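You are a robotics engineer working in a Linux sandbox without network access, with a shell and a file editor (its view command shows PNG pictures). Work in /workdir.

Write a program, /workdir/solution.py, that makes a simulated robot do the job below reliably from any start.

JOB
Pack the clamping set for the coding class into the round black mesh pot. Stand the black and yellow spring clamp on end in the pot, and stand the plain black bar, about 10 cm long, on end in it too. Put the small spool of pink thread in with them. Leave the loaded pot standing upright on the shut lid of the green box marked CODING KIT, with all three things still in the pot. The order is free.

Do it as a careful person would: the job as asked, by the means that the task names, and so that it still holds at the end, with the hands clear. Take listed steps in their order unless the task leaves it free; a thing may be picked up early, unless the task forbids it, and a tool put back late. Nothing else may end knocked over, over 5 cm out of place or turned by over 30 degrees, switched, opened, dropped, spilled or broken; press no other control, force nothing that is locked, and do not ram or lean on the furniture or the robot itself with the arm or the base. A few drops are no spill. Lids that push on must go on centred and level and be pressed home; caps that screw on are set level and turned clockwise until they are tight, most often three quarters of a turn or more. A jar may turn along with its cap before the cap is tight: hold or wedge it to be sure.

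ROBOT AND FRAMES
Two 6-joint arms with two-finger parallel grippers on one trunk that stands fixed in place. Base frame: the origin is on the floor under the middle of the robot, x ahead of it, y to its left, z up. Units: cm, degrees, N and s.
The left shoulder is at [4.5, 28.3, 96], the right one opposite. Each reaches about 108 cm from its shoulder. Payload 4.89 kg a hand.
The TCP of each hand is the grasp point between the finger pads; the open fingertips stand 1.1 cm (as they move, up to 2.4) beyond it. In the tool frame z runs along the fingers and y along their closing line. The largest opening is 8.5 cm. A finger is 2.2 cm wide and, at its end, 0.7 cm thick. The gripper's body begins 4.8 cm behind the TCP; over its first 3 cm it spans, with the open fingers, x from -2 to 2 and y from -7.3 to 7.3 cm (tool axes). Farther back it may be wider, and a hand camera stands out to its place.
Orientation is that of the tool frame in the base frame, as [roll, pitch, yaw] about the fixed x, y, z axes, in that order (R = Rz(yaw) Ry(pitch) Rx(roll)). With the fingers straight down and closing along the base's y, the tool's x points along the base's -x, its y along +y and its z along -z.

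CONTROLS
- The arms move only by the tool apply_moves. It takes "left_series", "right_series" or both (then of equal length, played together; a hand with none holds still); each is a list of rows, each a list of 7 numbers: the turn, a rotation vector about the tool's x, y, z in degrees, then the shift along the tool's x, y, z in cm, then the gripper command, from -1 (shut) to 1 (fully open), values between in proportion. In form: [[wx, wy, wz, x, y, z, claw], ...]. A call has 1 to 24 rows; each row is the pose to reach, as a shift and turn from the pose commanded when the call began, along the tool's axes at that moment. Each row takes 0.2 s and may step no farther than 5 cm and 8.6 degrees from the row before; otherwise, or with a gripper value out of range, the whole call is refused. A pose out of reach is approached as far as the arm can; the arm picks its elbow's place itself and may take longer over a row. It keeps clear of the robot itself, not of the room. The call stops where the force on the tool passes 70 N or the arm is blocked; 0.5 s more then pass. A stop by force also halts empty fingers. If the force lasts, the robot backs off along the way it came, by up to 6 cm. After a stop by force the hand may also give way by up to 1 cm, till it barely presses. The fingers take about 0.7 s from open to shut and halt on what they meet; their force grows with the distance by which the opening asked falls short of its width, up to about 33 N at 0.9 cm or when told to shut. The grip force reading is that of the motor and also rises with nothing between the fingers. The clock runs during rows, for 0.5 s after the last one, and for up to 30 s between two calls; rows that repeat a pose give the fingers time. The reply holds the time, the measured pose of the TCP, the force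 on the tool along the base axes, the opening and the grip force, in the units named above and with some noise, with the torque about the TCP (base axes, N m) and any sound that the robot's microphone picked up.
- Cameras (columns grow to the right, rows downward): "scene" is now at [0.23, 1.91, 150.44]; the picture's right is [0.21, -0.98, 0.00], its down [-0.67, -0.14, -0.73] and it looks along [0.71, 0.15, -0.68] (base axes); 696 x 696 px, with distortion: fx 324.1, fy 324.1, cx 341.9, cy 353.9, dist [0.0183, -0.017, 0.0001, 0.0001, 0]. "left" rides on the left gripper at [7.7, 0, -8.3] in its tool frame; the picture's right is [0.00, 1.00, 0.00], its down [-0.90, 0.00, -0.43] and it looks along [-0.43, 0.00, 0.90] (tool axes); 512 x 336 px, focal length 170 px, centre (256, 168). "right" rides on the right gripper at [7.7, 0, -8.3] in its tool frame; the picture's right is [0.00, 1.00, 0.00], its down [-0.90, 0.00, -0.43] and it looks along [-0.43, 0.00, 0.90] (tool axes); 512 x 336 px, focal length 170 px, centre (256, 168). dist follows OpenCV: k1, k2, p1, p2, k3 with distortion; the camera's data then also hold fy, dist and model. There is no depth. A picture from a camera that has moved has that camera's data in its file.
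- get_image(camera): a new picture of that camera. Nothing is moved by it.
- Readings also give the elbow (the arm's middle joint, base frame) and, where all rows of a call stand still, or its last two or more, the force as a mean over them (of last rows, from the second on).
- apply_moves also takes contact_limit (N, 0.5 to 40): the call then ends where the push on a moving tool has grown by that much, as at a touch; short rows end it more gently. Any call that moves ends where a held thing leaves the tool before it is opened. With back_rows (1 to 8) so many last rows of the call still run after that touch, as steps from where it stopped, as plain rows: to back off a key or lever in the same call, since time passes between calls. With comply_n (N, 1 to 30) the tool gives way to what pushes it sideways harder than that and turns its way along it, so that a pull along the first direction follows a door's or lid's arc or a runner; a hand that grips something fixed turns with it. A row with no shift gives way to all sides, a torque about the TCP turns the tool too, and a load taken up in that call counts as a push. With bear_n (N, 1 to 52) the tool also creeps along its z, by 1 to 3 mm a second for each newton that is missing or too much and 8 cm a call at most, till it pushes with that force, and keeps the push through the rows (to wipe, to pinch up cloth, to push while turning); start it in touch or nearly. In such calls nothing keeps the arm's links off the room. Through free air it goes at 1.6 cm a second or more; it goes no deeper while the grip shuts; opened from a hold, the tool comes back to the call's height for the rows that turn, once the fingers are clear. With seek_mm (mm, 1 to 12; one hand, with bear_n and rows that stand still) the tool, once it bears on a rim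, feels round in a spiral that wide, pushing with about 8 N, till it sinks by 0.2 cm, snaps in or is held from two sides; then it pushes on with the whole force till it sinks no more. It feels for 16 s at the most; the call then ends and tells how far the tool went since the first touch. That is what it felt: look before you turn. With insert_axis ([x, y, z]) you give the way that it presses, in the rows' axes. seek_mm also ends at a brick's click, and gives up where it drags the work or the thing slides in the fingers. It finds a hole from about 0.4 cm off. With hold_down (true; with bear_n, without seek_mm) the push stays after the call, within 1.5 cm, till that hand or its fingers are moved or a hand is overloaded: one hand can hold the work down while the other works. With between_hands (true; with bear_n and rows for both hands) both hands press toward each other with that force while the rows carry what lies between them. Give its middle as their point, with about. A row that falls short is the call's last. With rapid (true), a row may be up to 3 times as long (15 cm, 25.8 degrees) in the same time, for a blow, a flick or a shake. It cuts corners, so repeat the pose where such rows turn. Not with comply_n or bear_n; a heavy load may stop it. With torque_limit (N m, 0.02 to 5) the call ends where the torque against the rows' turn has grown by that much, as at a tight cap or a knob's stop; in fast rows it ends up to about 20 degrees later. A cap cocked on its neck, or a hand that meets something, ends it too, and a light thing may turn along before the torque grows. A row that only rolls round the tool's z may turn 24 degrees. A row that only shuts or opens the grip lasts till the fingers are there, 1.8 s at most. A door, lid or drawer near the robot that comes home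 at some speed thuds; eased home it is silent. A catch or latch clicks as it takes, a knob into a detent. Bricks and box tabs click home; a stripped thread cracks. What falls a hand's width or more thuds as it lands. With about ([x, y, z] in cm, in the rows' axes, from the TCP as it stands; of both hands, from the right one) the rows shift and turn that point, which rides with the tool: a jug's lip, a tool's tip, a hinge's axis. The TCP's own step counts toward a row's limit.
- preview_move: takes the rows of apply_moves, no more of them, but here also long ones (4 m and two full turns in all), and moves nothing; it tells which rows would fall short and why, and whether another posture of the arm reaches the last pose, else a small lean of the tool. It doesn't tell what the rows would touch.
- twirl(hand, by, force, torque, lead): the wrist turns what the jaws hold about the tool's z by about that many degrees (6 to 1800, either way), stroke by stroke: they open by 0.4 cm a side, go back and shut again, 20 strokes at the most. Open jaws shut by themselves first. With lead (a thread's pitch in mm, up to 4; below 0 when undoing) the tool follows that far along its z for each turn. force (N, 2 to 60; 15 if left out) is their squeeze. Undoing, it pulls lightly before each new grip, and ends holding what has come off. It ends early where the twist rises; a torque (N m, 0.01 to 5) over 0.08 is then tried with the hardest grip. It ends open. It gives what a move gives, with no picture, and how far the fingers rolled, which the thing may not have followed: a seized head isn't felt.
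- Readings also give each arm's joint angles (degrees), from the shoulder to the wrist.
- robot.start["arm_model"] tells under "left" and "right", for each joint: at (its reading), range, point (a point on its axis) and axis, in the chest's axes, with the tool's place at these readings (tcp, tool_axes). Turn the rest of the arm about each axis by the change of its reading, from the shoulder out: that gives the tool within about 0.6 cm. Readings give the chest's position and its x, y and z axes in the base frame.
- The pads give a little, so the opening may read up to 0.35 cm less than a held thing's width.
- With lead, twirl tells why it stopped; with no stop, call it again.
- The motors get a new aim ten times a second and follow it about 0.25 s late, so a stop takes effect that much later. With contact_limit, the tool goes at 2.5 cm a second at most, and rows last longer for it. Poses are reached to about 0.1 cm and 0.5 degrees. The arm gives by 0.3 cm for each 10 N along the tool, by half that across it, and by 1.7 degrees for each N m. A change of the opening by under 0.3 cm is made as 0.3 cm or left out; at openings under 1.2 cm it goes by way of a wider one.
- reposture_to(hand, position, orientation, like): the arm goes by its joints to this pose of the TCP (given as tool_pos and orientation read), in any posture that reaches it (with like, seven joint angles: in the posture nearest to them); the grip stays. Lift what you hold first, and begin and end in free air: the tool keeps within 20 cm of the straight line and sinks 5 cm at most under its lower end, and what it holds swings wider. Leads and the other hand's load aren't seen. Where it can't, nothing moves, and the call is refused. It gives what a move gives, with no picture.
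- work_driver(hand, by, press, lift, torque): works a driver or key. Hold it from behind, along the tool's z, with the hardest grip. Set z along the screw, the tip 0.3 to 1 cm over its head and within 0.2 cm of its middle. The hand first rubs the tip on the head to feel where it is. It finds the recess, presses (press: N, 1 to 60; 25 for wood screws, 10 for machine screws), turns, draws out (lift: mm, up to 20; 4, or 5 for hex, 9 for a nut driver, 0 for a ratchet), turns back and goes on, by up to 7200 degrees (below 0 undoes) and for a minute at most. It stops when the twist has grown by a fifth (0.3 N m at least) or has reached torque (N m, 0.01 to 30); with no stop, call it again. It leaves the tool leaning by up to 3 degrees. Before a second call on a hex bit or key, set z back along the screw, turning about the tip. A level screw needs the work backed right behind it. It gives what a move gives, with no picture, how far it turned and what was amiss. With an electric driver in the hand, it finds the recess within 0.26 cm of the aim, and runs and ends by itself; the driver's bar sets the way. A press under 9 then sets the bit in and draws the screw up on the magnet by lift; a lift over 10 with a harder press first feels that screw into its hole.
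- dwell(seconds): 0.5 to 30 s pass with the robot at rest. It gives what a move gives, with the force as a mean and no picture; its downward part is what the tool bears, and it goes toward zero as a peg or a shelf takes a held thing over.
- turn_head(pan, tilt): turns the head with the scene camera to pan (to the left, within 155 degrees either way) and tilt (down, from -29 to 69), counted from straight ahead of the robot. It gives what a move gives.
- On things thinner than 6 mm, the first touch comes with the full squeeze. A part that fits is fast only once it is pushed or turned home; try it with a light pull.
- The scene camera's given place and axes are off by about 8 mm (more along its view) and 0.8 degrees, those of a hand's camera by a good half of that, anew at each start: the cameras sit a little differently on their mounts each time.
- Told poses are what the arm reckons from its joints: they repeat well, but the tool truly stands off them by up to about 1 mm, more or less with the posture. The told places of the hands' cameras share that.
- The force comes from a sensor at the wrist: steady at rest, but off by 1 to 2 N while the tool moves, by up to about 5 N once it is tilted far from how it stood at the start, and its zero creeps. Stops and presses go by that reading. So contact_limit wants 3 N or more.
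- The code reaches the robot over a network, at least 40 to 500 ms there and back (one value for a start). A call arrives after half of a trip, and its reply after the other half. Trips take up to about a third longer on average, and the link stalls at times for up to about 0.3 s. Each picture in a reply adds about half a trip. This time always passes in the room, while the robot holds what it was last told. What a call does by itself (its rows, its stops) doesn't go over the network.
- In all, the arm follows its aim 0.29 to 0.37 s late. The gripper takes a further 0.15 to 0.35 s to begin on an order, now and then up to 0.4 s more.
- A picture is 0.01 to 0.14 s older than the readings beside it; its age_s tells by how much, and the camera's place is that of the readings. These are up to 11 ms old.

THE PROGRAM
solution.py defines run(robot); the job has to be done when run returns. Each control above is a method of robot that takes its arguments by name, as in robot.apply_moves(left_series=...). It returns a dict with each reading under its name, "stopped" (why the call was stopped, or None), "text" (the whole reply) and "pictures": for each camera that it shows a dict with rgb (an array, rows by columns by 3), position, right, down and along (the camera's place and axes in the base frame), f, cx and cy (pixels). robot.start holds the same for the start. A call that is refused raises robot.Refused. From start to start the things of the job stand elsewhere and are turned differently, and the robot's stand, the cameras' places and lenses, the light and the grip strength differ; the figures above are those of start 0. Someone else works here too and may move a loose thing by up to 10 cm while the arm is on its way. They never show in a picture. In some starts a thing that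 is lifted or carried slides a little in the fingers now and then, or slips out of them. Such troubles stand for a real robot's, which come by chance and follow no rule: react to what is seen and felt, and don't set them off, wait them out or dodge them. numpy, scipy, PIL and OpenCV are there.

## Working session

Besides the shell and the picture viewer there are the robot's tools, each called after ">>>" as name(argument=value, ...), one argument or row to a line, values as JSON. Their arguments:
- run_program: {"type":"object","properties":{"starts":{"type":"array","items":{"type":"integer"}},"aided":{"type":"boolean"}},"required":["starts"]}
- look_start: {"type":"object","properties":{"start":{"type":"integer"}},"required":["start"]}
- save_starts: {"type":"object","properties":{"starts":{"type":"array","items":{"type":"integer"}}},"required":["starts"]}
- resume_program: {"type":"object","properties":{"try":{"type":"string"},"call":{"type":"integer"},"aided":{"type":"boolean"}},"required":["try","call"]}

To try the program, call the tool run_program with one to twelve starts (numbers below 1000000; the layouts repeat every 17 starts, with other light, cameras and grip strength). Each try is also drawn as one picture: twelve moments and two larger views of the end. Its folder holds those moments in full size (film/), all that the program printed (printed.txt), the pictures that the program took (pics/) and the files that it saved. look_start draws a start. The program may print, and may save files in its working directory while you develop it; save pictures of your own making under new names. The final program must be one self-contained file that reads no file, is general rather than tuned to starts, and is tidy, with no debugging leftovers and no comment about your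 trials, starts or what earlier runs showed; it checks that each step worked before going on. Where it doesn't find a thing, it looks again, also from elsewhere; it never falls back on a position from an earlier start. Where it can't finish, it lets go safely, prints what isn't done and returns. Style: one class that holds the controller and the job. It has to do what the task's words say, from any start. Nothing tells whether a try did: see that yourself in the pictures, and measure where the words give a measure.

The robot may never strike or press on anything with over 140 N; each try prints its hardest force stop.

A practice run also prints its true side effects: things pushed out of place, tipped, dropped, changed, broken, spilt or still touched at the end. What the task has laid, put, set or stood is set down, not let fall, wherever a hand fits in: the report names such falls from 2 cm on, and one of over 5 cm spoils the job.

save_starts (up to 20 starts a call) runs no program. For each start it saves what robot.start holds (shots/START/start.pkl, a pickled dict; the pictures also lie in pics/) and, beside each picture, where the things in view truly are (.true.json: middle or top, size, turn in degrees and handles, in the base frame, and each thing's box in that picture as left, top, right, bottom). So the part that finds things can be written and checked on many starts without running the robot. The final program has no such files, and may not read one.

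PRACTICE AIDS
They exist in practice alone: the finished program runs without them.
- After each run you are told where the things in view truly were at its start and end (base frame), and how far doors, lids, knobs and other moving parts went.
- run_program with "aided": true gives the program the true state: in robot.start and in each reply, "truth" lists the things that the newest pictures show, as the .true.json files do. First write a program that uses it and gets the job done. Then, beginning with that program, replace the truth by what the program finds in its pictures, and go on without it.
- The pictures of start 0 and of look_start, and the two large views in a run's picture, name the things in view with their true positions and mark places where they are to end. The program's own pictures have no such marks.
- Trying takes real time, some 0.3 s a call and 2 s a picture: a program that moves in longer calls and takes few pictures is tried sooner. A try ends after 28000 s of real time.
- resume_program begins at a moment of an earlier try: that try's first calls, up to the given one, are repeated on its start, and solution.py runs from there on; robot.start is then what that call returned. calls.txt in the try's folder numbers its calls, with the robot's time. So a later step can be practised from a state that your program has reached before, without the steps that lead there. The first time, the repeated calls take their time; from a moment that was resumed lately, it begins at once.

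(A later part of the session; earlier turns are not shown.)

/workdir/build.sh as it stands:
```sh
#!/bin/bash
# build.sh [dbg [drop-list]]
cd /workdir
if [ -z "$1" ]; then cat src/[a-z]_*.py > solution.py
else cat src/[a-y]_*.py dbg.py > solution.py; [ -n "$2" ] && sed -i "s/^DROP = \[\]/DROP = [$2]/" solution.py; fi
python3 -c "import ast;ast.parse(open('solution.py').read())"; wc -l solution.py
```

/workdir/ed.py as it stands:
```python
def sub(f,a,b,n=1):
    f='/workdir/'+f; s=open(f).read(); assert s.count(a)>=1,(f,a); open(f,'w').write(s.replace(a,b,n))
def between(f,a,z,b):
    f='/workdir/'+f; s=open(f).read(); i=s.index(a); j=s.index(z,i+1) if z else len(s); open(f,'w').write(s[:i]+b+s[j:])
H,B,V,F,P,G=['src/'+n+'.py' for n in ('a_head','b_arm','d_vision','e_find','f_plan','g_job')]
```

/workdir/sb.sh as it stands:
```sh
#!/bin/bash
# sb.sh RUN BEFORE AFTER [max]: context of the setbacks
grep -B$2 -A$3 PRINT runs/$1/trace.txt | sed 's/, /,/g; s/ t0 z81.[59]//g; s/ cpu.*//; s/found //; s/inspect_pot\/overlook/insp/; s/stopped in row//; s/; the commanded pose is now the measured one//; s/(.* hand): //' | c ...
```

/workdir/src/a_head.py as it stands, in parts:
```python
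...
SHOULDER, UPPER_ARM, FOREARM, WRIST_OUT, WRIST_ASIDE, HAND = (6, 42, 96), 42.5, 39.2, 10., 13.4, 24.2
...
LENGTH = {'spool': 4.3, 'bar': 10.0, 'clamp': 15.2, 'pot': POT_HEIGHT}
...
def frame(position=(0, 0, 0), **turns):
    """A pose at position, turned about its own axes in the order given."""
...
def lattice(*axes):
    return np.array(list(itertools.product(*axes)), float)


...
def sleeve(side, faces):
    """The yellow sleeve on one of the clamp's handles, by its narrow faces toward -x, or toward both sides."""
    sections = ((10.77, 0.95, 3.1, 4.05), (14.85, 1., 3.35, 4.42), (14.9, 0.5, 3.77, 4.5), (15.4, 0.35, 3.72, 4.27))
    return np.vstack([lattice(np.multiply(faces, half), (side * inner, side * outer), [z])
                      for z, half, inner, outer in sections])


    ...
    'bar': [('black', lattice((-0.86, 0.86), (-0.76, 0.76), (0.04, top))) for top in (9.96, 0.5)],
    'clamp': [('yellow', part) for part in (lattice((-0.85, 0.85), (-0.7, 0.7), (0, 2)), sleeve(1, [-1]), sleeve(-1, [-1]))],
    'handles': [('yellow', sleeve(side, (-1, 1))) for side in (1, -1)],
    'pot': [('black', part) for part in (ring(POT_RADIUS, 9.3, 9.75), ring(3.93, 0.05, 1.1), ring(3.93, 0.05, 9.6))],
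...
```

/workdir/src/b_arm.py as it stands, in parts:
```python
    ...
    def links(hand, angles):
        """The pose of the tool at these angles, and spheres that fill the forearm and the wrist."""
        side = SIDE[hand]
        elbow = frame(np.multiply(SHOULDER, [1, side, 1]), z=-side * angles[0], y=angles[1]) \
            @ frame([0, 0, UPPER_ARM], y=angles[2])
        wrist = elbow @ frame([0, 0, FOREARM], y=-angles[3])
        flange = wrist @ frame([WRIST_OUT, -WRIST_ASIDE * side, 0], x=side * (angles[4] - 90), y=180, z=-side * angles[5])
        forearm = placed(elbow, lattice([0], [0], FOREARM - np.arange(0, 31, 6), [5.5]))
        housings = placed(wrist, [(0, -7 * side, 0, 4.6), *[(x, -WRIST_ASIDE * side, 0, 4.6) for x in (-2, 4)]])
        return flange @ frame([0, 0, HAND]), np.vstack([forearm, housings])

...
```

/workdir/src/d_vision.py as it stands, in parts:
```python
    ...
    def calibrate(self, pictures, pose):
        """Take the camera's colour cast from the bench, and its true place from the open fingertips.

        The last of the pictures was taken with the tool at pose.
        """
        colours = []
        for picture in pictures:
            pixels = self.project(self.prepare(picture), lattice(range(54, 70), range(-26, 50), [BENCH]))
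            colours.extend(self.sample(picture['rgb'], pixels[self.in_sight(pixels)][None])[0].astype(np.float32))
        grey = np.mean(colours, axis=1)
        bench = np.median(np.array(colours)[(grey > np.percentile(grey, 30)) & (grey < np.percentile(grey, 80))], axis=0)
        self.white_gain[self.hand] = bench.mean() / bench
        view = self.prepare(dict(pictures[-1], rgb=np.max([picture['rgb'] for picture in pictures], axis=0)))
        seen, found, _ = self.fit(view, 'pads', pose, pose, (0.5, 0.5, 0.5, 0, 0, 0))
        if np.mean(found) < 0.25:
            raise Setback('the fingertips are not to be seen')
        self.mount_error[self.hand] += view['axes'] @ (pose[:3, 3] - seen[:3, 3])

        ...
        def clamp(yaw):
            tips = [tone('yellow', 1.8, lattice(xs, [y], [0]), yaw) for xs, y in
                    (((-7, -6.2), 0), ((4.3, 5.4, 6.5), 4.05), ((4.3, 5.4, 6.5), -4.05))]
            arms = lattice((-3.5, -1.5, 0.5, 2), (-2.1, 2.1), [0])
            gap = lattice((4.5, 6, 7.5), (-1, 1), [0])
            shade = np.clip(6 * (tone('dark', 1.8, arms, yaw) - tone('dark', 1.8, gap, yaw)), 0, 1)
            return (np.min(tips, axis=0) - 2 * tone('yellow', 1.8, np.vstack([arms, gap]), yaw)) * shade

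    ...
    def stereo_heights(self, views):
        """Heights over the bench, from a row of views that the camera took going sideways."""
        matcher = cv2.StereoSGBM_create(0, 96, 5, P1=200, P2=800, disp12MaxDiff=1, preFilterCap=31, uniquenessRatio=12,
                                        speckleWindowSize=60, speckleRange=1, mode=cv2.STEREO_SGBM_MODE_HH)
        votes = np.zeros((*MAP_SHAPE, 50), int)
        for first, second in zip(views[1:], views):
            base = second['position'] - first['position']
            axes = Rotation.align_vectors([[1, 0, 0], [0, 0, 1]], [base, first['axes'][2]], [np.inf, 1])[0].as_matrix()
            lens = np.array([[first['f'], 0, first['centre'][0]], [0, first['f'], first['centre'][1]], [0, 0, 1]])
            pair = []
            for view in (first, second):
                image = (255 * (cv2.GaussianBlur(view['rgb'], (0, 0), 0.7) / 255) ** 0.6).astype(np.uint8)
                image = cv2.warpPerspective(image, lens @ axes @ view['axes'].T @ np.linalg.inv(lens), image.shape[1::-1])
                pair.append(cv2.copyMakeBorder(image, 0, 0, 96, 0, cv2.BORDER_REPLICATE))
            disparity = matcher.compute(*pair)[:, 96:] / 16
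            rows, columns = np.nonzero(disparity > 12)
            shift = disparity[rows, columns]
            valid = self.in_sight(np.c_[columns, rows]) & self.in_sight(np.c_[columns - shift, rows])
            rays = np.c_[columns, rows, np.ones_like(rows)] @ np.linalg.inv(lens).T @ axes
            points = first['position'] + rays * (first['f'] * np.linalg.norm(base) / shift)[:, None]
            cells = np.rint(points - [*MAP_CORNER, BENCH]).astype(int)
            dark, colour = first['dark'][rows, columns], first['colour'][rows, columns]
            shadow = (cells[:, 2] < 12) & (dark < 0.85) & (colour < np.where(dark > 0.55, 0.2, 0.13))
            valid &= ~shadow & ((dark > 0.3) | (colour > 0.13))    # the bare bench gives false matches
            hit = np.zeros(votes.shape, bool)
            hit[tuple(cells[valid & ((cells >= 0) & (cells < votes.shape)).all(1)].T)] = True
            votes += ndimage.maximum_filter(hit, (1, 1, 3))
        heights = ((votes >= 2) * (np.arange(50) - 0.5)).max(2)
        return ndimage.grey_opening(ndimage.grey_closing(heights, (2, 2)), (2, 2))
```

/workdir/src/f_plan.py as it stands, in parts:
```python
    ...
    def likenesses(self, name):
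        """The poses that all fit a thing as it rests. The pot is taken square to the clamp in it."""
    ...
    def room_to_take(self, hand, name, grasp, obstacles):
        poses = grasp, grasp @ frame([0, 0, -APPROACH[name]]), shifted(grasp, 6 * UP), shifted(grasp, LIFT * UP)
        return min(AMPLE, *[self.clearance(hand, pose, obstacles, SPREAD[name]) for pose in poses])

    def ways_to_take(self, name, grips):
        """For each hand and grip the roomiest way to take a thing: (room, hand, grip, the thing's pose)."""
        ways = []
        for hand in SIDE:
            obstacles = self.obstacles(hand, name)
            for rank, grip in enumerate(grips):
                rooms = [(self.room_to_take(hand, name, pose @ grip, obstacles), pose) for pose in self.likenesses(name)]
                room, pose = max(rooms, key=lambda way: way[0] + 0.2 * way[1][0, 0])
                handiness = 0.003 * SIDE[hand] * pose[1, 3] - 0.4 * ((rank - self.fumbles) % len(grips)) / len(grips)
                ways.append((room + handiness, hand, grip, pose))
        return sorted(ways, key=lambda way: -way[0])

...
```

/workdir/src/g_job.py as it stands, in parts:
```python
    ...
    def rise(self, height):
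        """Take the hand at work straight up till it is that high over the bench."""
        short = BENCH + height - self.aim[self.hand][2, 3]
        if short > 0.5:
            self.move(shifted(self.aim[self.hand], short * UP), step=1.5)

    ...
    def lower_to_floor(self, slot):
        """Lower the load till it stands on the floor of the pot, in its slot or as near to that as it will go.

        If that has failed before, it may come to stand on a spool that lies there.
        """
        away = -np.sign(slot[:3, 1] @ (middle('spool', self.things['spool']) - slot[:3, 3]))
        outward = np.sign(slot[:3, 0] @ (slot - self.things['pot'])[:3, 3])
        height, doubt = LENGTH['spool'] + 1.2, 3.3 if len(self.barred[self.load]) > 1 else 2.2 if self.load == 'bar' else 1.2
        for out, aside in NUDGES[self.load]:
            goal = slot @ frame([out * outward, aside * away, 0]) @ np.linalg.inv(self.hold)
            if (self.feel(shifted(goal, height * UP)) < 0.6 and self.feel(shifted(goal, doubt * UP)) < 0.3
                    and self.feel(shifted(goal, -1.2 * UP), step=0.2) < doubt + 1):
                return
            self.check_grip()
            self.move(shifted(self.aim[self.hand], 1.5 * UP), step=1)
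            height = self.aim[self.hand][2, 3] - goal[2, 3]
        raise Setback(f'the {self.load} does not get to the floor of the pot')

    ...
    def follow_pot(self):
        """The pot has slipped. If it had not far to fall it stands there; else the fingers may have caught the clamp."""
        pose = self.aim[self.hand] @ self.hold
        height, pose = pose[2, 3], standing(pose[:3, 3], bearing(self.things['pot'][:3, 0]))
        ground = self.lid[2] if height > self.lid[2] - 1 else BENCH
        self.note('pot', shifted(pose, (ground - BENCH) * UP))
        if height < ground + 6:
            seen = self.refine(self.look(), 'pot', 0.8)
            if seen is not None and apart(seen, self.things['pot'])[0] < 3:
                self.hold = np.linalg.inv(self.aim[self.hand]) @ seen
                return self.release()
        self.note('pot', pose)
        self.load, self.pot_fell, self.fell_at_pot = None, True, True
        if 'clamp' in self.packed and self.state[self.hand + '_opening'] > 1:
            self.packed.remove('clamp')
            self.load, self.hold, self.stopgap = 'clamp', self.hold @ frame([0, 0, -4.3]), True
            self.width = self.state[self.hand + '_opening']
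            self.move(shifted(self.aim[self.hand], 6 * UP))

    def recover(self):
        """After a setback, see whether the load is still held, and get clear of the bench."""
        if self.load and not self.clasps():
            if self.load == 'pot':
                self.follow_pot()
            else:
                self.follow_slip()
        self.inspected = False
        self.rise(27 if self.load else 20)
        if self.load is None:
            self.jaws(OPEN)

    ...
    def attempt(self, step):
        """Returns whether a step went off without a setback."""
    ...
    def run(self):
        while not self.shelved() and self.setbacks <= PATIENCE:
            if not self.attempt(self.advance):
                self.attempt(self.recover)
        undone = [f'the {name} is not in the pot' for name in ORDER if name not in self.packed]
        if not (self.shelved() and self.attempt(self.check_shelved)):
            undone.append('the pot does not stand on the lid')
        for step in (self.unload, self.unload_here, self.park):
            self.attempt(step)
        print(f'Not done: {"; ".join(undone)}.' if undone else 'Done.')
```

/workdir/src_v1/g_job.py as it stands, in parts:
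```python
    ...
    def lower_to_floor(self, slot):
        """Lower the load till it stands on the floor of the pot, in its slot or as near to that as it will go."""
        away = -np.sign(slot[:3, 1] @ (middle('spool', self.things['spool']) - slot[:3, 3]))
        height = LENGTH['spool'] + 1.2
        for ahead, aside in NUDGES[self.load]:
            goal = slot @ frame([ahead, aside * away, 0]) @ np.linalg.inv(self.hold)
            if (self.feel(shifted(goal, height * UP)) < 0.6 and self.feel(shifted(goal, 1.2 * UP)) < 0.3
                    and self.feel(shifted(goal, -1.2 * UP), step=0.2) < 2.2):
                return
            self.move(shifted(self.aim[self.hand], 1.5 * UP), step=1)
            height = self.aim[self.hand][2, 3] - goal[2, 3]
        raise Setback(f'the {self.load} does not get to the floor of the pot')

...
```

```bash
cd /workdir && python3 - <<'EOF'
from ed import *
sub(H,"""    'clamp': [('yellow', part) for part in (lattice((-0.85, 0.85), (-0.7, 0.7), (0, 2)), sleeve(1, [-1]), sleeve(-1, [-1]))],
""","""    'clamp': [('yellow', lattice((-0.85, 0.85), (-0.7, 0.7), (0, 2))),
              *[('yellow', sleeve(side, [-1])) for side in (1, -1)]],
""")
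sub(B,"""        flange = wrist @ frame([WRIST_OUT, -WRIST_ASIDE * side, 0], x=side * (angles[4] - 90), y=180, z=-side * angles[5])
""","""        flange = wrist @ frame([WRIST_OUT, -WRIST_ASIDE * side, 0], x=side * (angles[4] - 90), y=180) \\
            @ frame(z=-side * angles[5])
""")
sub(V,"""        bench = np.median(np.array(colours)[(grey > np.percentile(grey, 30)) & (grey < np.percentile(grey, 80))], axis=0)
""","""        darkest, lightest = np.percentile(grey, (30, 80))
        bench = np.median(np.array(colours)[(grey > darkest) & (grey < lightest)], axis=0)
""")
sub(V,"""                image = cv2.warpPerspective(image, lens @ axes @ view['axes'].T @ np.linalg.inv(lens), image.shape[1::-1])
""","""                warp = lens @ axes @ view['axes'].T @ np.linalg.inv(lens)
                image = cv2.warpPerspective(image, warp, image.shape[1::-1])
""")
sub(P,"""                rooms = [(self.room_to_take(hand, name, pose @ grip, obstacles), pose) for pose in self.likenesses(name)]
""","""                rooms = [(self.room_to_take(hand, name, pose @ grip, obstacles), pose)
                         for pose in self.likenesses(name)]
""")
sub(G,"""        height, doubt = LENGTH['spool'] + 1.2, 3.3 if len(self.barred[self.load]) > 1 else 2.2 if self.load == 'bar' else 1.2
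""","""        height = LENGTH['spool'] + 1.2
        doubt = 3.3 if len(self.barred[self.load]) > 1 else 2.2 if self.load == 'bar' else 1.2
""")
sub(G,'''"""The pot has slipped. If it had not far to fall it stands there; else the fingers may have caught the clamp."""''',
'''"""The pot has slipped. After a short fall it stands there; else the fingers may have caught the clamp."""''')
sub(G,"self.rise(27 if self.load else 20)","self.rise(20 if self.load in (None, 'spool') else 27)")
sub(G,"""            if not self.attempt(self.advance):
                self.attempt(self.recover)
""","""            if not self.attempt(self.advance) and not self.attempt(self.recover):
                self.attempt(self.recover)
""")
EOF
awk 'length>120{print FILENAME":"FNR": "$0}' src/*.py; ./build.sh dbg
```

```text
1372 solution.py
```

>>> run_program(
  starts=[36],
  aided=true,
)

```text
start 36: the program ran to its end; ended at 460 s after 269 calls; force stops 0; side effects: none; picture: runs/023_start36/film.png
truly, at the start (base frame, cm): thread spool middle [72.5, 15.7, 83.6], turned 120.0 degrees; pen pot middle [66.8, 3.2, 86.4], turned -1.0 degrees; spring clamp middle [62.8, 49.6, 82.7], turned -129.0 degrees; black spacer bar middle [65.7, -8.3, 82.4], turned 15.0 degrees; kit box middle [97.0, 6.3, 103.4], turned -91.0 degrees
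truly, at the end (base frame, cm): thread spool middle [97.2, 3.9, 109.2], turned 87.0 degrees; pen pot middle [95.6, 5.4, 111.6], turned -5.0 degrees; spring clamp middle [95.7, 3.3, 114.6], turned 173.0 degrees; black spacer bar middle [97.7, 6.4, 112.1], turned -57.0 degrees; kit box middle [97.0, 6.3, 103.4], turned -91.0 degrees; lamp pouch middle [50.6, -50.2, 82.3], turned -48.0 degrees
truly, parts that move: science class set lid turns from 0 (shut) to 130 (open) degrees: -0 at the start, -0 to -0 on the way, -0 at the end; coding kit lid turns from 0 (shut) to 130 (open) degrees: -0 at the start, -0 to -0 on the way, -0 at the end; spray bottle trigger turns from 0 (shut) to 20 (open) degrees: -0 at the start, -0 to -0 on the way, -0 at the end; first circuits lid turns from 0 (shut) to 130 (open) degrees: -0 at the start, -0 to -0 on the way, -0 at the end; motors kit lid turns from 0 (shut) to 130 (open) degrees: -0 at the start, -0 to -0 on the way, -0 at the end; test key slides from 0 (shut) to 2 (open) mm: -0 at the start, -0 to -0 on the way, -0 at the end; middle window handle turns from 0 (shut) to 110 (open) degrees: -0 at the start, -0 to -0 on the way, -0 at the end
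cut. bar has slipped out. cut.x2 Done.
```

```bash
cd /workdir && ls runs | tail -3 && ./sb.sh 023_start36 3 1 50
```

```text
022_start44
022_start45
023_start36
 123.3   fit bar 7/16 [0.91,0.75] m 0.65 moved [0.56,3.13] err [0.13,0.03,-0.07] 
 123.3 plan bar right tilt 53.12 slot 37.0
 127.3   STOP right  7 the held thing left the tool short [-5.09,6.58,7.97] F [-0.1,-0.8,1.6] op 0.0 z 111.41 heard: thud
 127.3 PRINT Setback: a move was cut short.
 132.4 PIC 28 insp spool:[68.2,1.7,84.0] pot:[66.7,3.1,86.4]
--
 185.5 PIC 42 make_room/take spool:[68.2,1.7,84.0] pot:[66.7,3.1,86.4] bar:[77.4,10.9,96.4] t0 z95.5
 186.9   fit bar 0/16 [0.86,0.29] m 0.29 moved [0.0,0.0] err [0.1,0.13,0.0] NONE
 200.0 PIC 43 put_aside spool:[68.2,1.7,84.0] pot:[66.7,3.1,86.4] bar:[70.2,20.6,82.5] t0 z81.6
 201.4 PRINT Setback: the bar has slipped out.
 203.3   STOP left  1 the held thing left the tool short [0.14,0.04,-9.03] F [-1.1,-0.2,0.9] op 0.0 z 92.47
 203.3 PRINT Setback: a move was cut short.
 211.1 PIC 44 insp spool:[68.2,1.7,84.0] pot:[66.7,3.1,86.4]
--
 301.2   fit clamp 0/1 [1.0,1.0,0.97] m 0.82 moved [0.07,0.17] err [0.06,-0.27,0.0] 
 307.6   grip 1.48 20.2
 311.7   STOP left  10 the held thing left the tool short [0.13,0.04,0.03] F [0.1,-0.7,0.2] op 0.0 z 98.38
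 311.7 PRINT Setback: a move was cut short.
 320.0 PIC 64 insp spool:[68.2,1.7,84.0] pot:[66.7,3.1,86.4] bar:[68.6,4.5,86.9] t90 z81.9
--
 451.0 PIC 85 check_shelved spool:[97.2,3.9,109.2] t0 z107.1 pot:[95.6,5.4,111.6] t0 z106.7 bar:[97.7,6.4,112.1] t90 z107.1 clamp:[95.7,3.3,114.6] t72 z107.0
 451.0   glimpse 0.09 0.47
 451.0   fit clamp 0/7 [0.84,0.94] m 0.56 moved [0.63,6.44] err [-0.0,-0.24,-0.24] 
 460.3 PRINT Done.
```

>>> run_program(
  starts=[46,47,48,49,50,51,52,53,54,55,56,57],
  aided=true,
)

```text
start 46: the program ran to its end; ended at 503 s after 286 calls; force stops 0; side effects: none; picture: runs/024_start46/film.png
truly, at the start (base frame, cm): thread spool middle [72.9, -2.1, 83.6], turned 133.0 degrees; pen pot middle [58.0, -6.3, 86.4], turned 145.0 degrees; spring clamp middle [58.6, 14.6, 82.7], turned 39.0 degrees; black spacer bar middle [77.4, -18.2, 82.4], turned -158.0 degrees; kit box middle [97.0, 1.3, 103.4], turned -91.0 degrees
truly, at the end (base frame, cm): thread spool middle [96.9, -0.2, 109.2], turned -130.0 degrees; pen pot middle [95.5, 1.2, 111.6], turned 138.0 degrees; spring clamp middle [94.9, -1.3, 114.8], turned -156.0 degrees; black spacer bar middle [97.1, 2.7, 112.1], turned 132.0 degrees; kit box middle [97.0, 1.3, 103.4], turned -91.0 degrees
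truly, parts that move: science class set lid turns from 0 (shut) to 130 (open) degrees: -0 at the start, -0 to -0 on the way, -0 at the end; first circuits lid turns from 0 (shut) to 130 (open) degrees: -0 at the start, -0 to -0 on the way, -0 at the end; coding kit lid turns from 0 (shut) to 130 (open) degrees: -0 at the start, -0 to -0 on the way, -0 at the end; motors kit lid turns from 0 (shut) to 130 (open) degrees: -0 at the start, -0 to -0 on the way, -0 at the end; spray bottle trigger turns from 0 (shut) to 20 (open) degrees: -0 at the start, -0 to -0 on the way, -0 at the end; middle window handle turns from 0 (shut) to 110 (open) degrees: -0 at the start, -0 to -0 on the way, -0 at the end
spool ?. cut. spool is off its place. cut. spool is off its place. cut. Done.

start 47: the program ran to its end; ended at 412 s after 196 calls; force stops 0; side effects: none; picture: runs/024_start47/film.png
truly, at the start (base frame, cm): thread spool middle [49.7, 6.9, 83.6], turned -152.0 degrees; pen pot middle [69.7, 5.1, 86.4], turned 6.0 degrees; spring clamp middle [57.7, 24.9, 82.7], turned -121.0 degrees; black spacer bar middle [68.5, -20.1, 82.4], turned 55.0 degrees; kit box middle [92.0, 6.3, 103.4], turned -91.0 degrees
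truly, at the end (base frame, cm): thread spool middle [90.9, 6.5, 108.5], turned -109.0 degrees; pen pot middle [91.0, 5.2, 111.6], turned -13.0 degrees; spring clamp middle [90.3, 3.4, 116.9], turned 147.0 degrees; black spacer bar middle [92.1, 3.0, 112.1], turned -161.0 degrees; kit box middle [92.0, 6.3, 103.4], turned -91.0 degrees; lamp pouch middle [45.6, -50.2, 82.3], turned -48.0 degrees
truly, parts that move: spray bottle trigger turns from 0 (shut) to 20 (open) degrees: -0 at the start, -0 to -0 on the way, -0 at the end; science class set lid turns from 0 (shut) to 130 (open) degrees: -0 at the start, -0 to -0 on the way, -0 at the end; coding kit lid turns from 0 (shut) to 130 (open) degrees: -0 at the start, -0 to -0 on the way, -0 at the end; motors kit lid turns from 0 (shut) to 130 (open) degrees: -0 at the start, -0 to -0 on the way, -0 at the end; first circuits lid turns from 0 (shut) to 130 (open) degrees: -0 at the start, -0 to -0 on the way, -0 at the end; middle window handle turns from 0 (shut) to 110 (open) degrees: -0 at the start, -0 to -0 on the way, -0 at the end
spool has slipped out. bar does not get to floor of pot. clamp has caught on rim. Done.

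start 48: the program ran to its end; ended at 303 s after 151 calls; force stops 0; side effects: none; picture: runs/024_start48/film.png
truly, at the start (base frame, cm): thread spool middle [70.7, -2.0, 83.6], turned -1.0 degrees; pen pot middle [60.3, 3.3, 86.4], turned -27.0 degrees; spring clamp middle [57.5, 38.4, 82.7], turned 10.0 degrees; black spacer bar middle [72.5, -14.2, 82.4], turned -132.0 degrees; kit box middle [97.0, 1.3, 103.4], turned -91.0 degrees
truly, at the end (base frame, cm): thread spool middle [97.2, -1.2, 109.2], turned -124.0 degrees; pen pot middle [95.7, 0.2, 111.6], turned -26.0 degrees; spring clamp middle [94.8, -2.2, 114.7], turned -170.0 degrees; black spacer bar middle [97.1, 1.9, 112.1], turned 138.0 degrees; kit box middle [97.0, 1.3, 103.4], turned -91.0 degrees; lamp pouch middle [50.6, -55.2, 82.3], turned -48.0 degrees
truly, parts that move: spray bottle trigger turns from 0 (shut) to 20 (open) degrees: -0 at the start, -0 to -0 on the way, -0 at the end; science class set lid turns from 0 (shut) to 130 (open) degrees: -0 at the start, -0 to -0 on the way, -0 at the end; coding kit lid turns from 0 (shut) to 130 (open) degrees: -0 at the start, -0 to -0 on the way, -0 at the end; first circuits lid turns from 0 (shut) to 130 (open) degrees: -0 at the start, -0 to -0 on the way, -0 at the end; motors kit lid turns from 0 (shut) to 130 (open) degrees: -0 at the start, -0 to -0 on the way, -0 at the end; middle window handle turns from 0 (shut) to 110 (open) degrees: -0 at the start, -0 to -0 on the way, -0 at the end
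Done.

start 49: the program ran to its end; ended at 383 s after 284 calls; force stops 0; side effects: none; picture: runs/024_start49/film.png
truly, at the start (base frame, cm): thread spool middle [75.6, 9.6, 83.6], turned 40.0 degrees; pen pot middle [73.5, -5.1, 86.4], turned 175.0 degrees; spring clamp middle [68.1, 23.4, 82.7], turned -9.0 degrees; black spacer bar middle [56.9, -4.7, 82.4], turned -99.0 degrees; kit box middle [97.0, 6.3, 103.4], turned -91.0 degrees
truly, at the end (base frame, cm): thread spool middle [74.6, -6.4, 84.0], turned 0.0 degrees; pen pot middle [73.4, -5.2, 86.4], turned 175.0 degrees; spring clamp middle [68.1, 23.4, 82.7], turned -9.0 degrees; black spacer bar middle [62.2, 11.0, 82.4], turned -64.0 degrees; kit box middle [97.0, 6.3, 103.4], turned -91.0 degrees; spray bottle trigger middle [89.0, 22.7, 104.0], turned to -0.0 degrees (shut 0.0, open 20.0); spray bottle middle [87.8, 26.1, 95.0], turned 110.0 degrees; science class set lid middle [95.1, 3.5, 100.3], turned to -0.0 degrees (shut 0.0, open 130.0); first circuits lid middle [92.0, -0.6, 87.7], turned to -0.0 degrees (shut 0.0, open 130.0); kit box middle [95.2, 3.5, 97.1], turned -92.0 degrees; coding kit lid middle [97.0, 6.3, 106.6], turned to -0.0 degrees (shut 0.0, open 130.0); kit box middle [92.0, -0.6, 84.5], turned -86.0 degrees; motors kit lid middle [96.0, 0.2, 94.0], turned to -0.0 degrees (shut 0.0, open 130.0); kit box middle [96.0, 0.2, 90.8], turned -90.0 degrees
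truly, parts that move: science class set lid turns from 0 (shut) to 130 (open) degrees: -0 at the start, -0 to -0 on the way, -0 at the end; coding kit lid turns from 0 (shut) to 130 (open) degrees: -0 at the start, -0 to -0 on the way, -0 at the end; motors kit lid turns from 0 (shut) to 130 (open) degrees: -0 at the start, -0 to -0 on the way, -0 at the end; first circuits lid turns from 0 (shut) to 130 (open) degrees: -0 at the start, -0 to -0 on the way, -0 at the end; spray bottle trigger turns from 0 (shut) to 20 (open) degrees: -0 at the start, -0 to -0 on the way, -0 at the end
pot ?.x26 cut. a place is out of reach. Not done: bar is not in pot; clamp is not in pot; pot does not stand on lid.

start 50: the program ran to its end; ended at 476 s after 261 calls; force stops 0; side effects: none; picture: runs/024_start50/film.png
truly, at the start (base frame, cm): thread spool middle [53.9, -11.6, 83.6], turned -42.0 degrees; pen pot middle [59.8, -2.5, 86.4], turned -73.0 degrees; spring clamp middle [49.3, 33.6, 82.7], turned -159.0 degrees; black spacer bar middle [63.5, -15.8, 82.4], turned 86.0 degrees; kit box middle [87.0, 1.3, 103.4], turned -91.0 degrees
truly, at the end (base frame, cm): thread spool middle [87.3, 0.0, 109.2], turned -86.0 degrees; pen pot middle [85.8, 1.4, 111.6], turned -70.0 degrees; spring clamp middle [85.1, -1.0, 114.7], turned -176.0 degrees; black spacer bar middle [86.3, 2.9, 112.1], turned -129.0 degrees; kit box middle [87.0, 1.3, 103.4], turned -91.0 degrees; lamp pouch middle [40.6, -55.2, 82.3], turned -48.0 degrees; light sensor pouch middle [44.9, -47.0, 82.2], turned -119.0 degrees; beeper pouch middle [46.6, -59.8, 82.2], turned -30.0 degrees; fan pouch middle [47.0, -67.1, 83.6], turned -60.0 degrees
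truly, parts that move: spray bottle trigger turns from 0 (shut) to 20 (open) degrees: -0 at the start, -0 to -0 on the way, -0 at the end; science class set lid turns from 0 (shut) to 130 (open) degrees: -0 at the start, -0 to -0 on the way, -0 at the end; coding kit lid turns from 0 (shut) to 130 (open) degrees: -0 at the start, -0 to -0 on the way, -0 at the end; motors kit lid turns from 0 (shut) to 130 (open) degrees: -0 at the start, -0 to -0 on the way, -0 at the end; first circuits lid turns from 0 (shut) to 130 (open) degrees: -0 at the start, -0 to -0 on the way, -0 at the end; middle window handle turns from 0 (shut) to 110 (open) degrees: -0 at the start, -0 to -0 on the way, -0 at the end
cut. bar ?. cut. Done.

start 51: the program ran to its end; ended at 267 s after 150 calls; force stops 0; side effects: none; picture: runs/024_start51/film.png
truly, at the start (base frame, cm): thread spool middle [53.9, 17.3, 83.6], turned -173.0 degrees; pen pot middle [68.0, 9.0, 86.4], turned 110.0 degrees; spring clamp middle [51.9, 29.7, 82.7], turned -121.0 degrees; black spacer bar middle [58.9, -5.3, 82.4], turned -159.0 degrees; kit box middle [92.0, 11.3, 103.4], turned -91.0 degrees
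truly, at the end (base frame, cm): thread spool middle [91.9, 9.5, 109.2], turned 139.0 degrees; pen pot middle [90.4, 11.0, 111.6], turned 118.0 degrees; spring clamp middle [90.4, 8.8, 114.7], turned 175.0 degrees; black spacer bar middle [92.5, 12.1, 112.1], turned 132.0 degrees; kit box middle [92.0, 11.3, 103.4], turned -91.0 degrees; lamp pouch middle [45.6, -45.2, 82.3], turned -48.0 degrees; fan pouch middle [52.0, -57.1, 83.6], turned -60.0 degrees
truly, parts that move: spray bottle trigger turns from 0 (shut) to 20 (open) degrees: -0 at the start, -0 to -0 on the way, -0 at the end; science class set lid turns from 0 (shut) to 130 (open) degrees: -0 at the start, -0 to -0 on the way, -0 at the end; coding kit lid turns from 0 (shut) to 130 (open) degrees: -0 at the start, -0 to -0 on the way, -0 at the end; motors kit lid turns from 0 (shut) to 130 (open) degrees: -0 at the start, -0 to -0 on the way, -0 at the end; first circuits lid turns from 0 (shut) to 130 (open) degrees: -0 at the start, -0 to -0 on the way, -0 at the end; middle window handle turns from 0 (shut) to 110 (open) degrees: -0 at the start, -0 to -0 on the way, -0 at the end
Done.

start 52: the program ran to its end; ended at 295 s after 151 calls; force stops 0; side effects: none; picture: runs/024_start52/film.png
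truly, at the start (base frame, cm): thread spool middle [52.0, -18.7, 83.6], turned -100.0 degrees; pen pot middle [69.4, -3.4, 86.4], turned 159.0 degrees; spring clamp middle [60.0, 44.7, 82.7], turned -74.0 degrees; black spacer bar middle [65.5, -20.0, 82.4], turned -149.0 degrees; kit box middle [92.0, 1.3, 103.4], turned -91.0 degrees
truly, at the end (base frame, cm): thread spool middle [91.8, 2.7, 109.2], turned -43.0 degrees; pen pot middle [90.7, 0.9, 111.6], turned 173.0 degrees; spring clamp middle [89.2, -1.2, 114.7], turned 175.0 degrees; black spacer bar middle [92.8, -0.5, 112.1], turned -124.0 degrees; kit box middle [92.0, 1.3, 103.4], turned -91.0 degrees; lamp pouch middle [45.6, -55.2, 82.3], turned -48.0 degrees; light sensor pouch middle [49.9, -47.0, 82.2], turned -119.0 degrees
truly, parts that move: spray bottle trigger turns from 0 (shut) to 20 (open) degrees: -0 at the start, -0 to -0 on the way, -0 at the end; science class set lid turns from 0 (shut) to 130 (open) degrees: -0 at the start, -0 to -0 on the way, -0 at the end; coding kit lid turns from 0 (shut) to 130 (open) degrees: -0 at the start, -0 to -0 on the way, -0 at the end; motors kit lid turns from 0 (shut) to 130 (open) degrees: -0 at the start, -0 to -0 on the way, -0 at the end; first circuits lid turns from 0 (shut) to 130 (open) degrees: -0 at the start, -0 to -0 on the way, -0 at the end; middle window handle turns from 0 (shut) to 110 (open) degrees: -0 at the start, -0 to -0 on the way, -0 at the end
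Done.

start 53: the program ran to its end; ended at 271 s after 150 calls; force stops 0; side effects: none; picture: runs/024_start53/film.png
truly, at the start (base frame, cm): thread spool middle [72.5, 15.7, 83.6], turned 120.0 degrees; pen pot middle [66.8, 3.2, 86.4], turned -1.0 degrees; spring clamp middle [62.8, 49.6, 82.7], turned -129.0 degrees; black spacer bar middle [65.7, -8.3, 82.4], turned 15.0 degrees; kit box middle [97.0, 6.3, 103.4], turned -91.0 degrees
truly, at the end (base frame, cm): thread spool middle [96.8, 4.6, 109.2], turned 95.0 degrees; pen pot middle [94.8, 5.7, 111.6], turned 4.0 degrees; spring clamp middle [95.4, 3.6, 114.7], turned -163.0 degrees; black spacer bar middle [96.2, 7.2, 112.1], turned 140.0 degrees; kit box middle [97.0, 6.3, 103.4], turned -91.0 degrees; lamp pouch middle [50.6, -50.2, 82.3], turned -48.0 degrees
truly, parts that move: science class set lid turns from 0 (shut) to 130 (open) degrees: -0 at the start, -0 to -0 on the way, -0 at the end; coding kit lid turns from 0 (shut) to 130 (open) degrees: -0 at the start, -0 to -0 on the way, -0 at the end; spray bottle trigger turns from 0 (shut) to 20 (open) degrees: -0 at the start, -0 to -0 on the way, -0 at the end; first circuits lid turns from 0 (shut) to 130 (open) degrees: -0 at the start, -0 to -0 on the way, -0 at the end; motors kit lid turns from 0 (shut) to 130 (open) degrees: -0 at the start, -0 to -0 on the way, -0 at the end; middle window handle turns from 0 (shut) to 110 (open) degrees: -0 at the start, -0 to -0 on the way, -0 at the end
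Done.

start 54: the program ran to its end; ended at 279 s after 157 calls; force stops 0; side effects: none; picture: runs/024_start54/film.png
truly, at the start (base frame, cm): thread spool middle [58.3, -13.4, 83.6], turned 70.0 degrees; pen pot middle [53.8, -6.2, 86.4], turned 177.0 degrees; spring clamp middle [57.2, 17.7, 82.7], turned -102.0 degrees; black spacer bar middle [53.9, -21.1, 82.4], turned -106.0 degrees; kit box middle [92.0, 1.3, 103.4], turned -91.0 degrees
truly, at the end (base frame, cm): thread spool middle [91.9, -0.8, 109.2], turned -66.0 degrees; pen pot middle [90.2, 0.6, 111.6], turned -178.0 degrees; spring clamp middle [90.5, -1.5, 114.7], turned -171.0 degrees; black spacer bar middle [91.6, 2.0, 112.1], turned 131.0 degrees; kit box middle [92.0, 1.3, 103.4], turned -91.0 degrees; lamp pouch middle [45.6, -55.2, 82.3], turned -48.0 degrees; light sensor pouch middle [49.9, -47.0, 82.2], turned -119.0 degrees
truly, parts that move: spray bottle trigger turns from 0 (shut) to 20 (open) degrees: -0 at the start, -0 to -0 on the way, -0 at the end; science class set lid turns from 0 (shut) to 130 (open) degrees: -0 at the start, -0 to -0 on the way, -0 at the end; first circuits lid turns from 0 (shut) to 130 (open) degrees: -0 at the start, -0 to -0 on the way, -0 at the end; coding kit lid turns from 0 (shut) to 130 (open) degrees: -0 at the start, -0 to -0 on the way, -0 at the end; motors kit lid turns from 0 (shut) to 130 (open) degrees: -0 at the start, -0 to -0 on the way, -0 at the end; middle window handle turns from 0 (shut) to 110 (open) degrees: -0 at the start, -0 to -0 on the way, -0 at the end
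Done.

start 55: the program ran to its end; ended at 377 s after 216 calls; force stops 0; side effects: none; picture: runs/024_start55/film.png
truly, at the start (base frame, cm): thread spool middle [64.4, -8.7, 83.6], turned -145.0 degrees; pen pot middle [54.2, 17.1, 86.4], turned -94.0 degrees; spring clamp middle [58.3, 65.2, 82.7], turned 57.0 degrees; black spacer bar middle [69.4, 13.6, 82.4], turned -119.0 degrees; kit box middle [92.0, 11.3, 103.4], turned -91.0 degrees
truly, at the end (base frame, cm): thread spool middle [92.1, 9.3, 109.2], turned 162.0 degrees; pen pot middle [90.5, 10.7, 111.6], turned -96.0 degrees; spring clamp middle [90.7, 8.5, 114.6], turned 176.0 degrees; black spacer bar middle [92.3, 11.9, 112.2], turned -52.0 degrees; kit box middle [92.0, 11.3, 103.4], turned -91.0 degrees; lamp pouch middle [45.6, -45.2, 82.3], turned -48.0 degrees; fan pouch middle [52.0, -57.1, 83.6], turned -60.0 degrees
truly, parts that move: spray bottle trigger turns from 0 (shut) to 20 (open) degrees: -0 at the start, -0 to -0 on the way, -0 at the end; science class set lid turns from 0 (shut) to 130 (open) degrees: -0 at the start, -0 to -0 on the way, -0 at the end; coding kit lid turns from 0 (shut) to 130 (open) degrees: -0 at the start, -0 to -0 on the way, -0 at the end; first circuits lid turns from 0 (shut) to 130 (open) degrees: -0 at the start, -0 to -0 on the way, -0 at the end; motors kit lid turns from 0 (shut) to 130 (open) degrees: -0 at the start, -0 to -0 on the way, -0 at the end; middle window handle turns from 0 (shut) to 110 (open) degrees: -0 at the start, -0 to -0 on the way, -0 at the end
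jaws did not close on spool. spool ?. Done.

start 56: the program ran to its end; ended at 307 s after 174 calls; force stops 0; side effects: none; picture: runs/024_start56/film.png
truly, at the start (base frame, cm): thread spool middle [52.3, -24.3, 83.6], turned -132.0 degrees; pen pot middle [49.6, 10.8, 86.4], turned -119.0 degrees; spring clamp middle [63.5, 28.3, 82.7], turned 160.0 degrees; black spacer bar middle [64.8, -0.6, 82.4], turned -170.0 degrees; kit box middle [92.0, 6.3, 103.4], turned -91.0 degrees
truly, at the end (base frame, cm): thread spool middle [91.6, 4.3, 109.2], turned -159.0 degrees; pen pot middle [90.2, 5.9, 111.6], turned -119.0 degrees; spring clamp middle [88.9, 3.7, 114.7], turned 178.0 degrees; black spacer bar middle [92.0, 7.0, 112.1], turned 126.0 degrees; kit box middle [92.0, 6.3, 103.4], turned -91.0 degrees; lamp pouch middle [45.6, -50.2, 82.3], turned -48.0 degrees
truly, parts that move: spray bottle trigger turns from 0 (shut) to 20 (open) degrees: -0 at the start, -0 to -0 on the way, -0 at the end; science class set lid turns from 0 (shut) to 130 (open) degrees: -0 at the start, -0 to -0 on the way, -0 at the end; coding kit lid turns from 0 (shut) to 130 (open) degrees: -0 at the start, -0 to -0 on the way, -0 at the end; first circuits lid turns from 0 (shut) to 130 (open) degrees: -0 at the start, -0 to -0 on the way, -0 at the end; motors kit lid turns from 0 (shut) to 130 (open) degrees: -0 at the start, -0 to -0 on the way, -0 at the end; middle window handle turns from 0 (shut) to 110 (open) degrees: -0 at the start, -0 to -0 on the way, -0 at the end
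Done.

start 57: the program ran to its end; ended at 301 s after 166 calls; force stops 0; side effects: none; picture: runs/024_start57/film.png
truly, at the start (base frame, cm): thread spool middle [58.1, 10.4, 83.6], turned -81.0 degrees; pen pot middle [72.0, 5.5, 86.4], turned 160.0 degrees; spring clamp middle [72.5, 28.3, 82.7], turned -168.0 degrees; black spacer bar middle [55.0, -26.3, 82.4], turned 2.0 degrees; kit box middle [97.0, 6.3, 103.4], turned -91.0 degrees
truly, at the end (base frame, cm): thread spool middle [96.8, 7.1, 109.2], turned -22.0 degrees; pen pot middle [95.6, 5.3, 111.6], turned 165.0 degrees; spring clamp middle [95.9, 3.1, 114.7], turned -172.0 degrees; black spacer bar middle [98.0, 4.6, 112.1], turned -111.0 degrees; kit box middle [97.0, 6.3, 103.4], turned -91.0 degrees; lamp pouch middle [50.6, -50.2, 82.3], turned -48.0 degrees
truly, parts that move: science class set lid turns from 0 (shut) to 130 (open) degrees: -0 at the start, -0 to -0 on the way, -0 at the end; coding kit lid turns from 0 (shut) to 130 (open) degrees: -0 at the start, -0 to -0 on the way, -0 at the end; spray bottle trigger turns from 0 (shut) to 20 (open) degrees: -0 at the start, -0 to -0 on the way, -0 at the end; motors kit lid turns from 0 (shut) to 130 (open) degrees: -0 at the start, -0 to -0 on the way, -0 at the end; first circuits lid turns from 0 (shut) to 130 (open) degrees: -0 at the start, -0 to -0 on the way, -0 at the end; middle window handle turns from 0 (shut) to 110 (open) degrees: -0 at the start, -0 to -0 on the way, -0 at the end
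clamp has missed pot. Done.
```

```bash
cd /workdir && ./sb.sh 024_start49 5 0 34; echo ----; ./sb.sh 024_start57 5 4 14;  echo ----; ./sb.sh 024_start55 5 2 16; cat vf.py | head -30
```

```text
 109.6   grip 1.61 37.5
 113.3 PIC 26 take spool:[74.6,-6.4,84.0] pot:[73.4,-5.2,86.4] bar:[56.9,-4.8,96.4] t0 z95.5
 114.5   fit bar 1/16 [0.76,0.47] m 0.41 moved [0.56,6.84] err [-3.97,0.56,-3.05] 
 124.2 PIC 27 insp spool:[74.6,-6.4,84.0] pot:[73.4,-5.2,86.4] bar:[70.4,-13.6,100.4] t54 z95.8
 124.2   fit pot 1/2 [0.59,0.18,0.45] m 0.3 moved [0.09,0.0] err [10.82,-19.52,0.0] NONE
 124.2 PRINT Setback: the pot is not where it was.
 128.2 PIC 28 insp spool:[74.6,-6.4,84.0] pot:[73.4,-5.2,86.4] bar:[70.4,-13.6,100.4] t54 z95.8
 128.2   fit pot 10/12 [0.24,0.48,0.41] m 0.32 moved [0.82,7.05] err [21.46,-20.54,-0.9] NONE
 128.2   fit pot 1/2 [0.56,0.18,0.45] m 0.31 moved [0.1,0.0] err [10.74,-19.6,0.0] NONE
 128.2 PRINT Setback: the pot is not where it was.
 135.3 PIC 29 insp spool:[74.6,-6.4,84.0] pot:[73.4,-5.2,86.4] bar:[70.4,-13.6,100.3] t54 z95.8
 135.3   fit pot 11/13 [0.31,0.5,0.44] m 0.31 moved [0.14,2.35] err [14.44,-22.75,-0.9] NONE
 135.3   fit pot 1/2 [0.56,0.18,0.45] m 0.31 moved [0.17,0.0] err [10.67,-19.53,0.0] NONE
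 135.3 PRINT Setback: the pot is not where it was.
 159.6 search pot [77.5,56.5,86.4] true [73.4,-5.2,86.4] 0
 159.6 PRINT Setback: the pot is not where it was.
 161.1 PRINT Setback: the pot is not where it was.
 162.2 PRINT Setback: the pot is not where it was.
 185.3 search pot [42.0,73.5,86.4] true [73.4,-5.2,86.4] 0
 185.3 PRINT Setback: the pot is not where it was.
 186.8 PRINT Setback: the pot is not where it was.
 187.8 PRINT Setback: the pot is not where it was.
 209.5 search pot [67.5,-40.5,86.4] true [73.4,-5.2,86.4] 0
 216.8 PIC 57 insp spool:[74.6,-6.4,84.0] pot:[73.4,-5.2,86.4] bar:[69.2,-49.5,100.3] t54 z95.7
 216.8   fit pot 1/2 [0.63,0.22,0.46] m 0.21 moved [0.17,2.07] err [-2.11,-49.0,-0.9] NONE
 216.8   fit pot 0/1 [0.43,0.22,0.24] m 0.12 moved [1.48,0.0] err [-6.44,-36.68,0.0] NONE
 216.8 PRINT Setback: the pot is not where it was.
 223.4 PIC 58 insp spool:[74.6,-6.4,84.0] pot:[73.4,-5.2,86.4] bar:[73.5,-47.3,100.3] t54 z95.8
 223.4   fit pot 3/5 [0.0,0.45,0.28] m 0.27 moved [0.73,3.41] err [8.91,-34.11,-0.9] NONE
 223.4   fit pot 1/2 [0.54,0.18,0.5] m 0.31 moved [0.01,0.0] err [16.6,-35.76,0.0] NONE
 223.4 PRINT Setback: the pot is not where it was.
 231.2 PIC 59 insp spool:[74.6,-6.4,84.0] pot:[73.4,-5.2,86.4] bar:[64.4,-49.0,100.3] t54 z95.8
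 231.2   fit pot 2/11 [0.51,0.49,0.43] m 0.27 moved [0.03,0.21] err [-4.08,-43.26,-0.9] NONE
 231.2   fit pot 1/2 [0.46,0.29,0.42] m 0.21 moved [0.08,0.0] err [-6.61,-48.61,0.0] NONE
----
 192.7   fit clamp 0/16 [0.72,0.62,1.0] m 0.48 moved [0.47,3.17] err [-0.04,-0.06,-0.05] 
 206.4   STOP left touch short [0.04,-0.28,1.44] F [-0.1,-1.0,-0.1] op 1.55 z 94.97
 206.4 PIC 36 insert spool:[73.2,7.2,84.0] pot:[72.0,5.4,86.4] bar:[74.3,4.5,86.9] t90 z81.9 clamp:[71.7,2.9,89.5] t83 z81.9
 208.9   fit clamp 0/16 [0.43,0.71,1.0] m 0.39 moved [0.38,0.68] err [0.04,-0.0,-0.0] NONE
 208.9   glimpse 0.04 0.2
 208.9 PRINT Setback: the clamp has missed the pot.
 218.7 PIC 37 insp spool:[73.2,7.2,84.0] pot:[72.0,5.4,86.4] bar:[74.3,4.5,86.9] t90 z81.9 clamp:[70.2,10.3,100.2] t27 z95.6
 218.7   fit pot 0/2 [0.5,0.57,0.66] m 0.3 moved [0.16,0.0] err [-0.0,-0.26,0.0] 
 220.8   fit clamp 0/16 [0.85,0.82,0.96] m 0.6 moved [1.04,4.96] err [-0.06,-0.0,-0.08] 
 220.8 plan clamp left tilt 70.63 slot 10.0
--
 273.4 PIC 43 shelve/take spool:[73.7,7.0,97.9] t4 z95.7 pot:[72.2,5.2,100.2] t4 z95.0 bar:[74.6,4.4,100.9] t93 z95.8 clamp:[72.4,3.1,103.3] t76 z95.7
 285.4   STOP left touch short [0.02,0.1,3.28] F [0.5,-1.4,-0.5] op 7.73 z 115.48
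 291.9 PIC 44 check_shelved spool:[96.8,7.1,109.2] t0 z107.1 pot:[95.6,5.3,111.6] t0 z106.7 bar:[98.0,4.6,112.1] t90 z107.1 clamp:[95.9,3.1,114.7] t73 z107.1
----
  59.5   fit spool 0/12 [0.52,0.69] m 0.43 moved [1.05,3.04] err [-0.37,0.0,-0.7] NONE
  62.7 PIC 19 take pot:[54.2,17.1,86.4]
  62.7   fit spool 0/1 [0.49,0.96,1.0] m 0.53 moved [0.02,0.0] err [0.09,-0.04,0.05] 
  62.7   fit spool 0/12 [0.47,0.96] m 0.55 moved [0.48,1.07] err [-0.39,-0.04,-0.7] NONE
  69.2   grip 0.0 32.7
  73.8 PRINT Setback: the jaws did not close on the spool.
  79.7 PIC 20 insp pot:[54.2,17.1,86.4]
  79.7   fit pot 0/2 [0.83,0.93,0.77] m 0.38 moved [0.12,0.0] err [0.1,-0.04,0.0] 
  79.7 plan spool right tilt 16.0 slot -44.0
  84.2 PIC 21 take pot:[54.2,17.1,86.4]
  84.2   fit spool 0/1 [0.0,0.0,0.0] m 0.0 moved [0.35,0.0] err [0.54,-8.83,0.05] NONE
  84.2   fit spool 0/12 [0.0,0.0] m 0.0 moved [0.0,0.0] err [0.19,-8.84,-0.7] NONE
  84.2 PRINT Setback: the spool is not where it was.
  88.7 PIC 22 insp pot:[54.2,17.1,86.4]
  88.7   fit pot 0/2 [0.83,0.95,0.9] m 0.38 moved [0.06,0.0] err [0.04,-0.01,0.0] 
--
# vf.py RUN cols scale idx[:fit]...   overlays of the logged fits; half<0 = whole picture
from t_vis import *
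def view_of(j,e):
    j.hand=e['hand']; j.mount_error[j.hand]=e['mount']; j.white_gain[j.hand]=e['gain']; return j.prepare(e['pic'])
def draw(j,v,fits,sc,half=None,tone=None):
    im=(255*(v['rgb'][:,:,::-1]/255.)**.7).astype(np.uint8) if tone is None else cv2.cvtColor((np.clip(v[tone],0,1)*255).astype(np.uint8),8)
    im=cv2.resize(im,None,fx=sc,fy=sc,interpolation=cv2.INTER_CUBIC); allp=[]
    for name,pose in fits:
        for tone,c in OUTLINES[name]:
            P,N=j.outline(v,placed(pose,c)); p=j.project(v,P); allp.append(p)
            for q in p: cv2.circle(im,tuple(int(a) for a in (q+.5)*sc),1,(0,0,255) if tone!='pink' else (0,255,0),-1)
    if half is None: return im
    m=(np.vstack(allp).min(0)+np.vstack(allp).max(0))/2
    return cv2.getRectSubPix(im,(int(2*half*sc),int(2*half*sc)),tuple(float(a) for a in m*sc))
if __name__=='__main__':
    cols=int(sys.argv[1]); j=PotPacker(Fake); out=[]
    for a in sys.argv[2:]:
        if 'start' in a: L=pickle.load(open(f'runs/{a}/log.pkl','rb'))['log']; continue
        if a[0]=='x': sc,*half=map(float,a[1:].split(',')); half=half[0] if half else None; continue
        i,*k=map(int,a.split(':')); e=L[i]; F=[(f[0],f[4]) for f in (e['fits'] if not k else [e['fits'][k[0]]])]
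        im=draw(j,view_of(j,e),F,sc,half); cv2.putText(im,a,(5,18),0,.6,(0,0,255),2); out.append(im)
    sheet(out,cols,'v/a.png')
```

```bash
cd /workdir && python3 vf.py 2 x1.5 024_start49 26 27 && sed -n '/plan bar/,/PIC 27/p' runs/024_start49/trace.txt | cut -c1-170
```

```text
  88.5 plan bar right tilt 46.0 slot 37.0 cpu 0.12
 102.5 PIC 24 take spool:[74.6, -6.4, 84.0] t0 z81.9 pot:[73.4, -5.2, 86.4] t0 z81.5
 102.5   fit bar 0/1 found [1.0, 0.73] m 0.61 moved [0.8, 2.53] err [-0.22, -0.19, 0.0] 
 104.4 PIC 25 take spool:[74.6, -6.4, 84.0] t0 z81.9 pot:[73.4, -5.2, 86.4] t0 z81.5
 104.4   fit bar 0/1 found [1.0, 0.76] m 0.63 moved [0.09, 0.11] err [-0.14, -0.15, 0.0] 
 109.6   grip 1.61 37.5
 113.3 PIC 26 take spool:[74.6, -6.4, 84.0] t0 z81.9 pot:[73.4, -5.2, 86.4] t0 z81.5 bar:[56.9, -4.8, 96.4] t0 z95.5
 114.5   fit bar 1/16 found [0.76, 0.47] m 0.41 moved [0.56, 6.84] err [-3.97, 0.56, -3.05] 
 124.2 PIC 27 inspect_pot/overlook spool:[74.6, -6.4, 84.0] t0 z81.9 pot:[73.4, -5.2, 86.4] t0 z81.5 bar:[70.4, -13.6, 100.4] t54 z95.8
```

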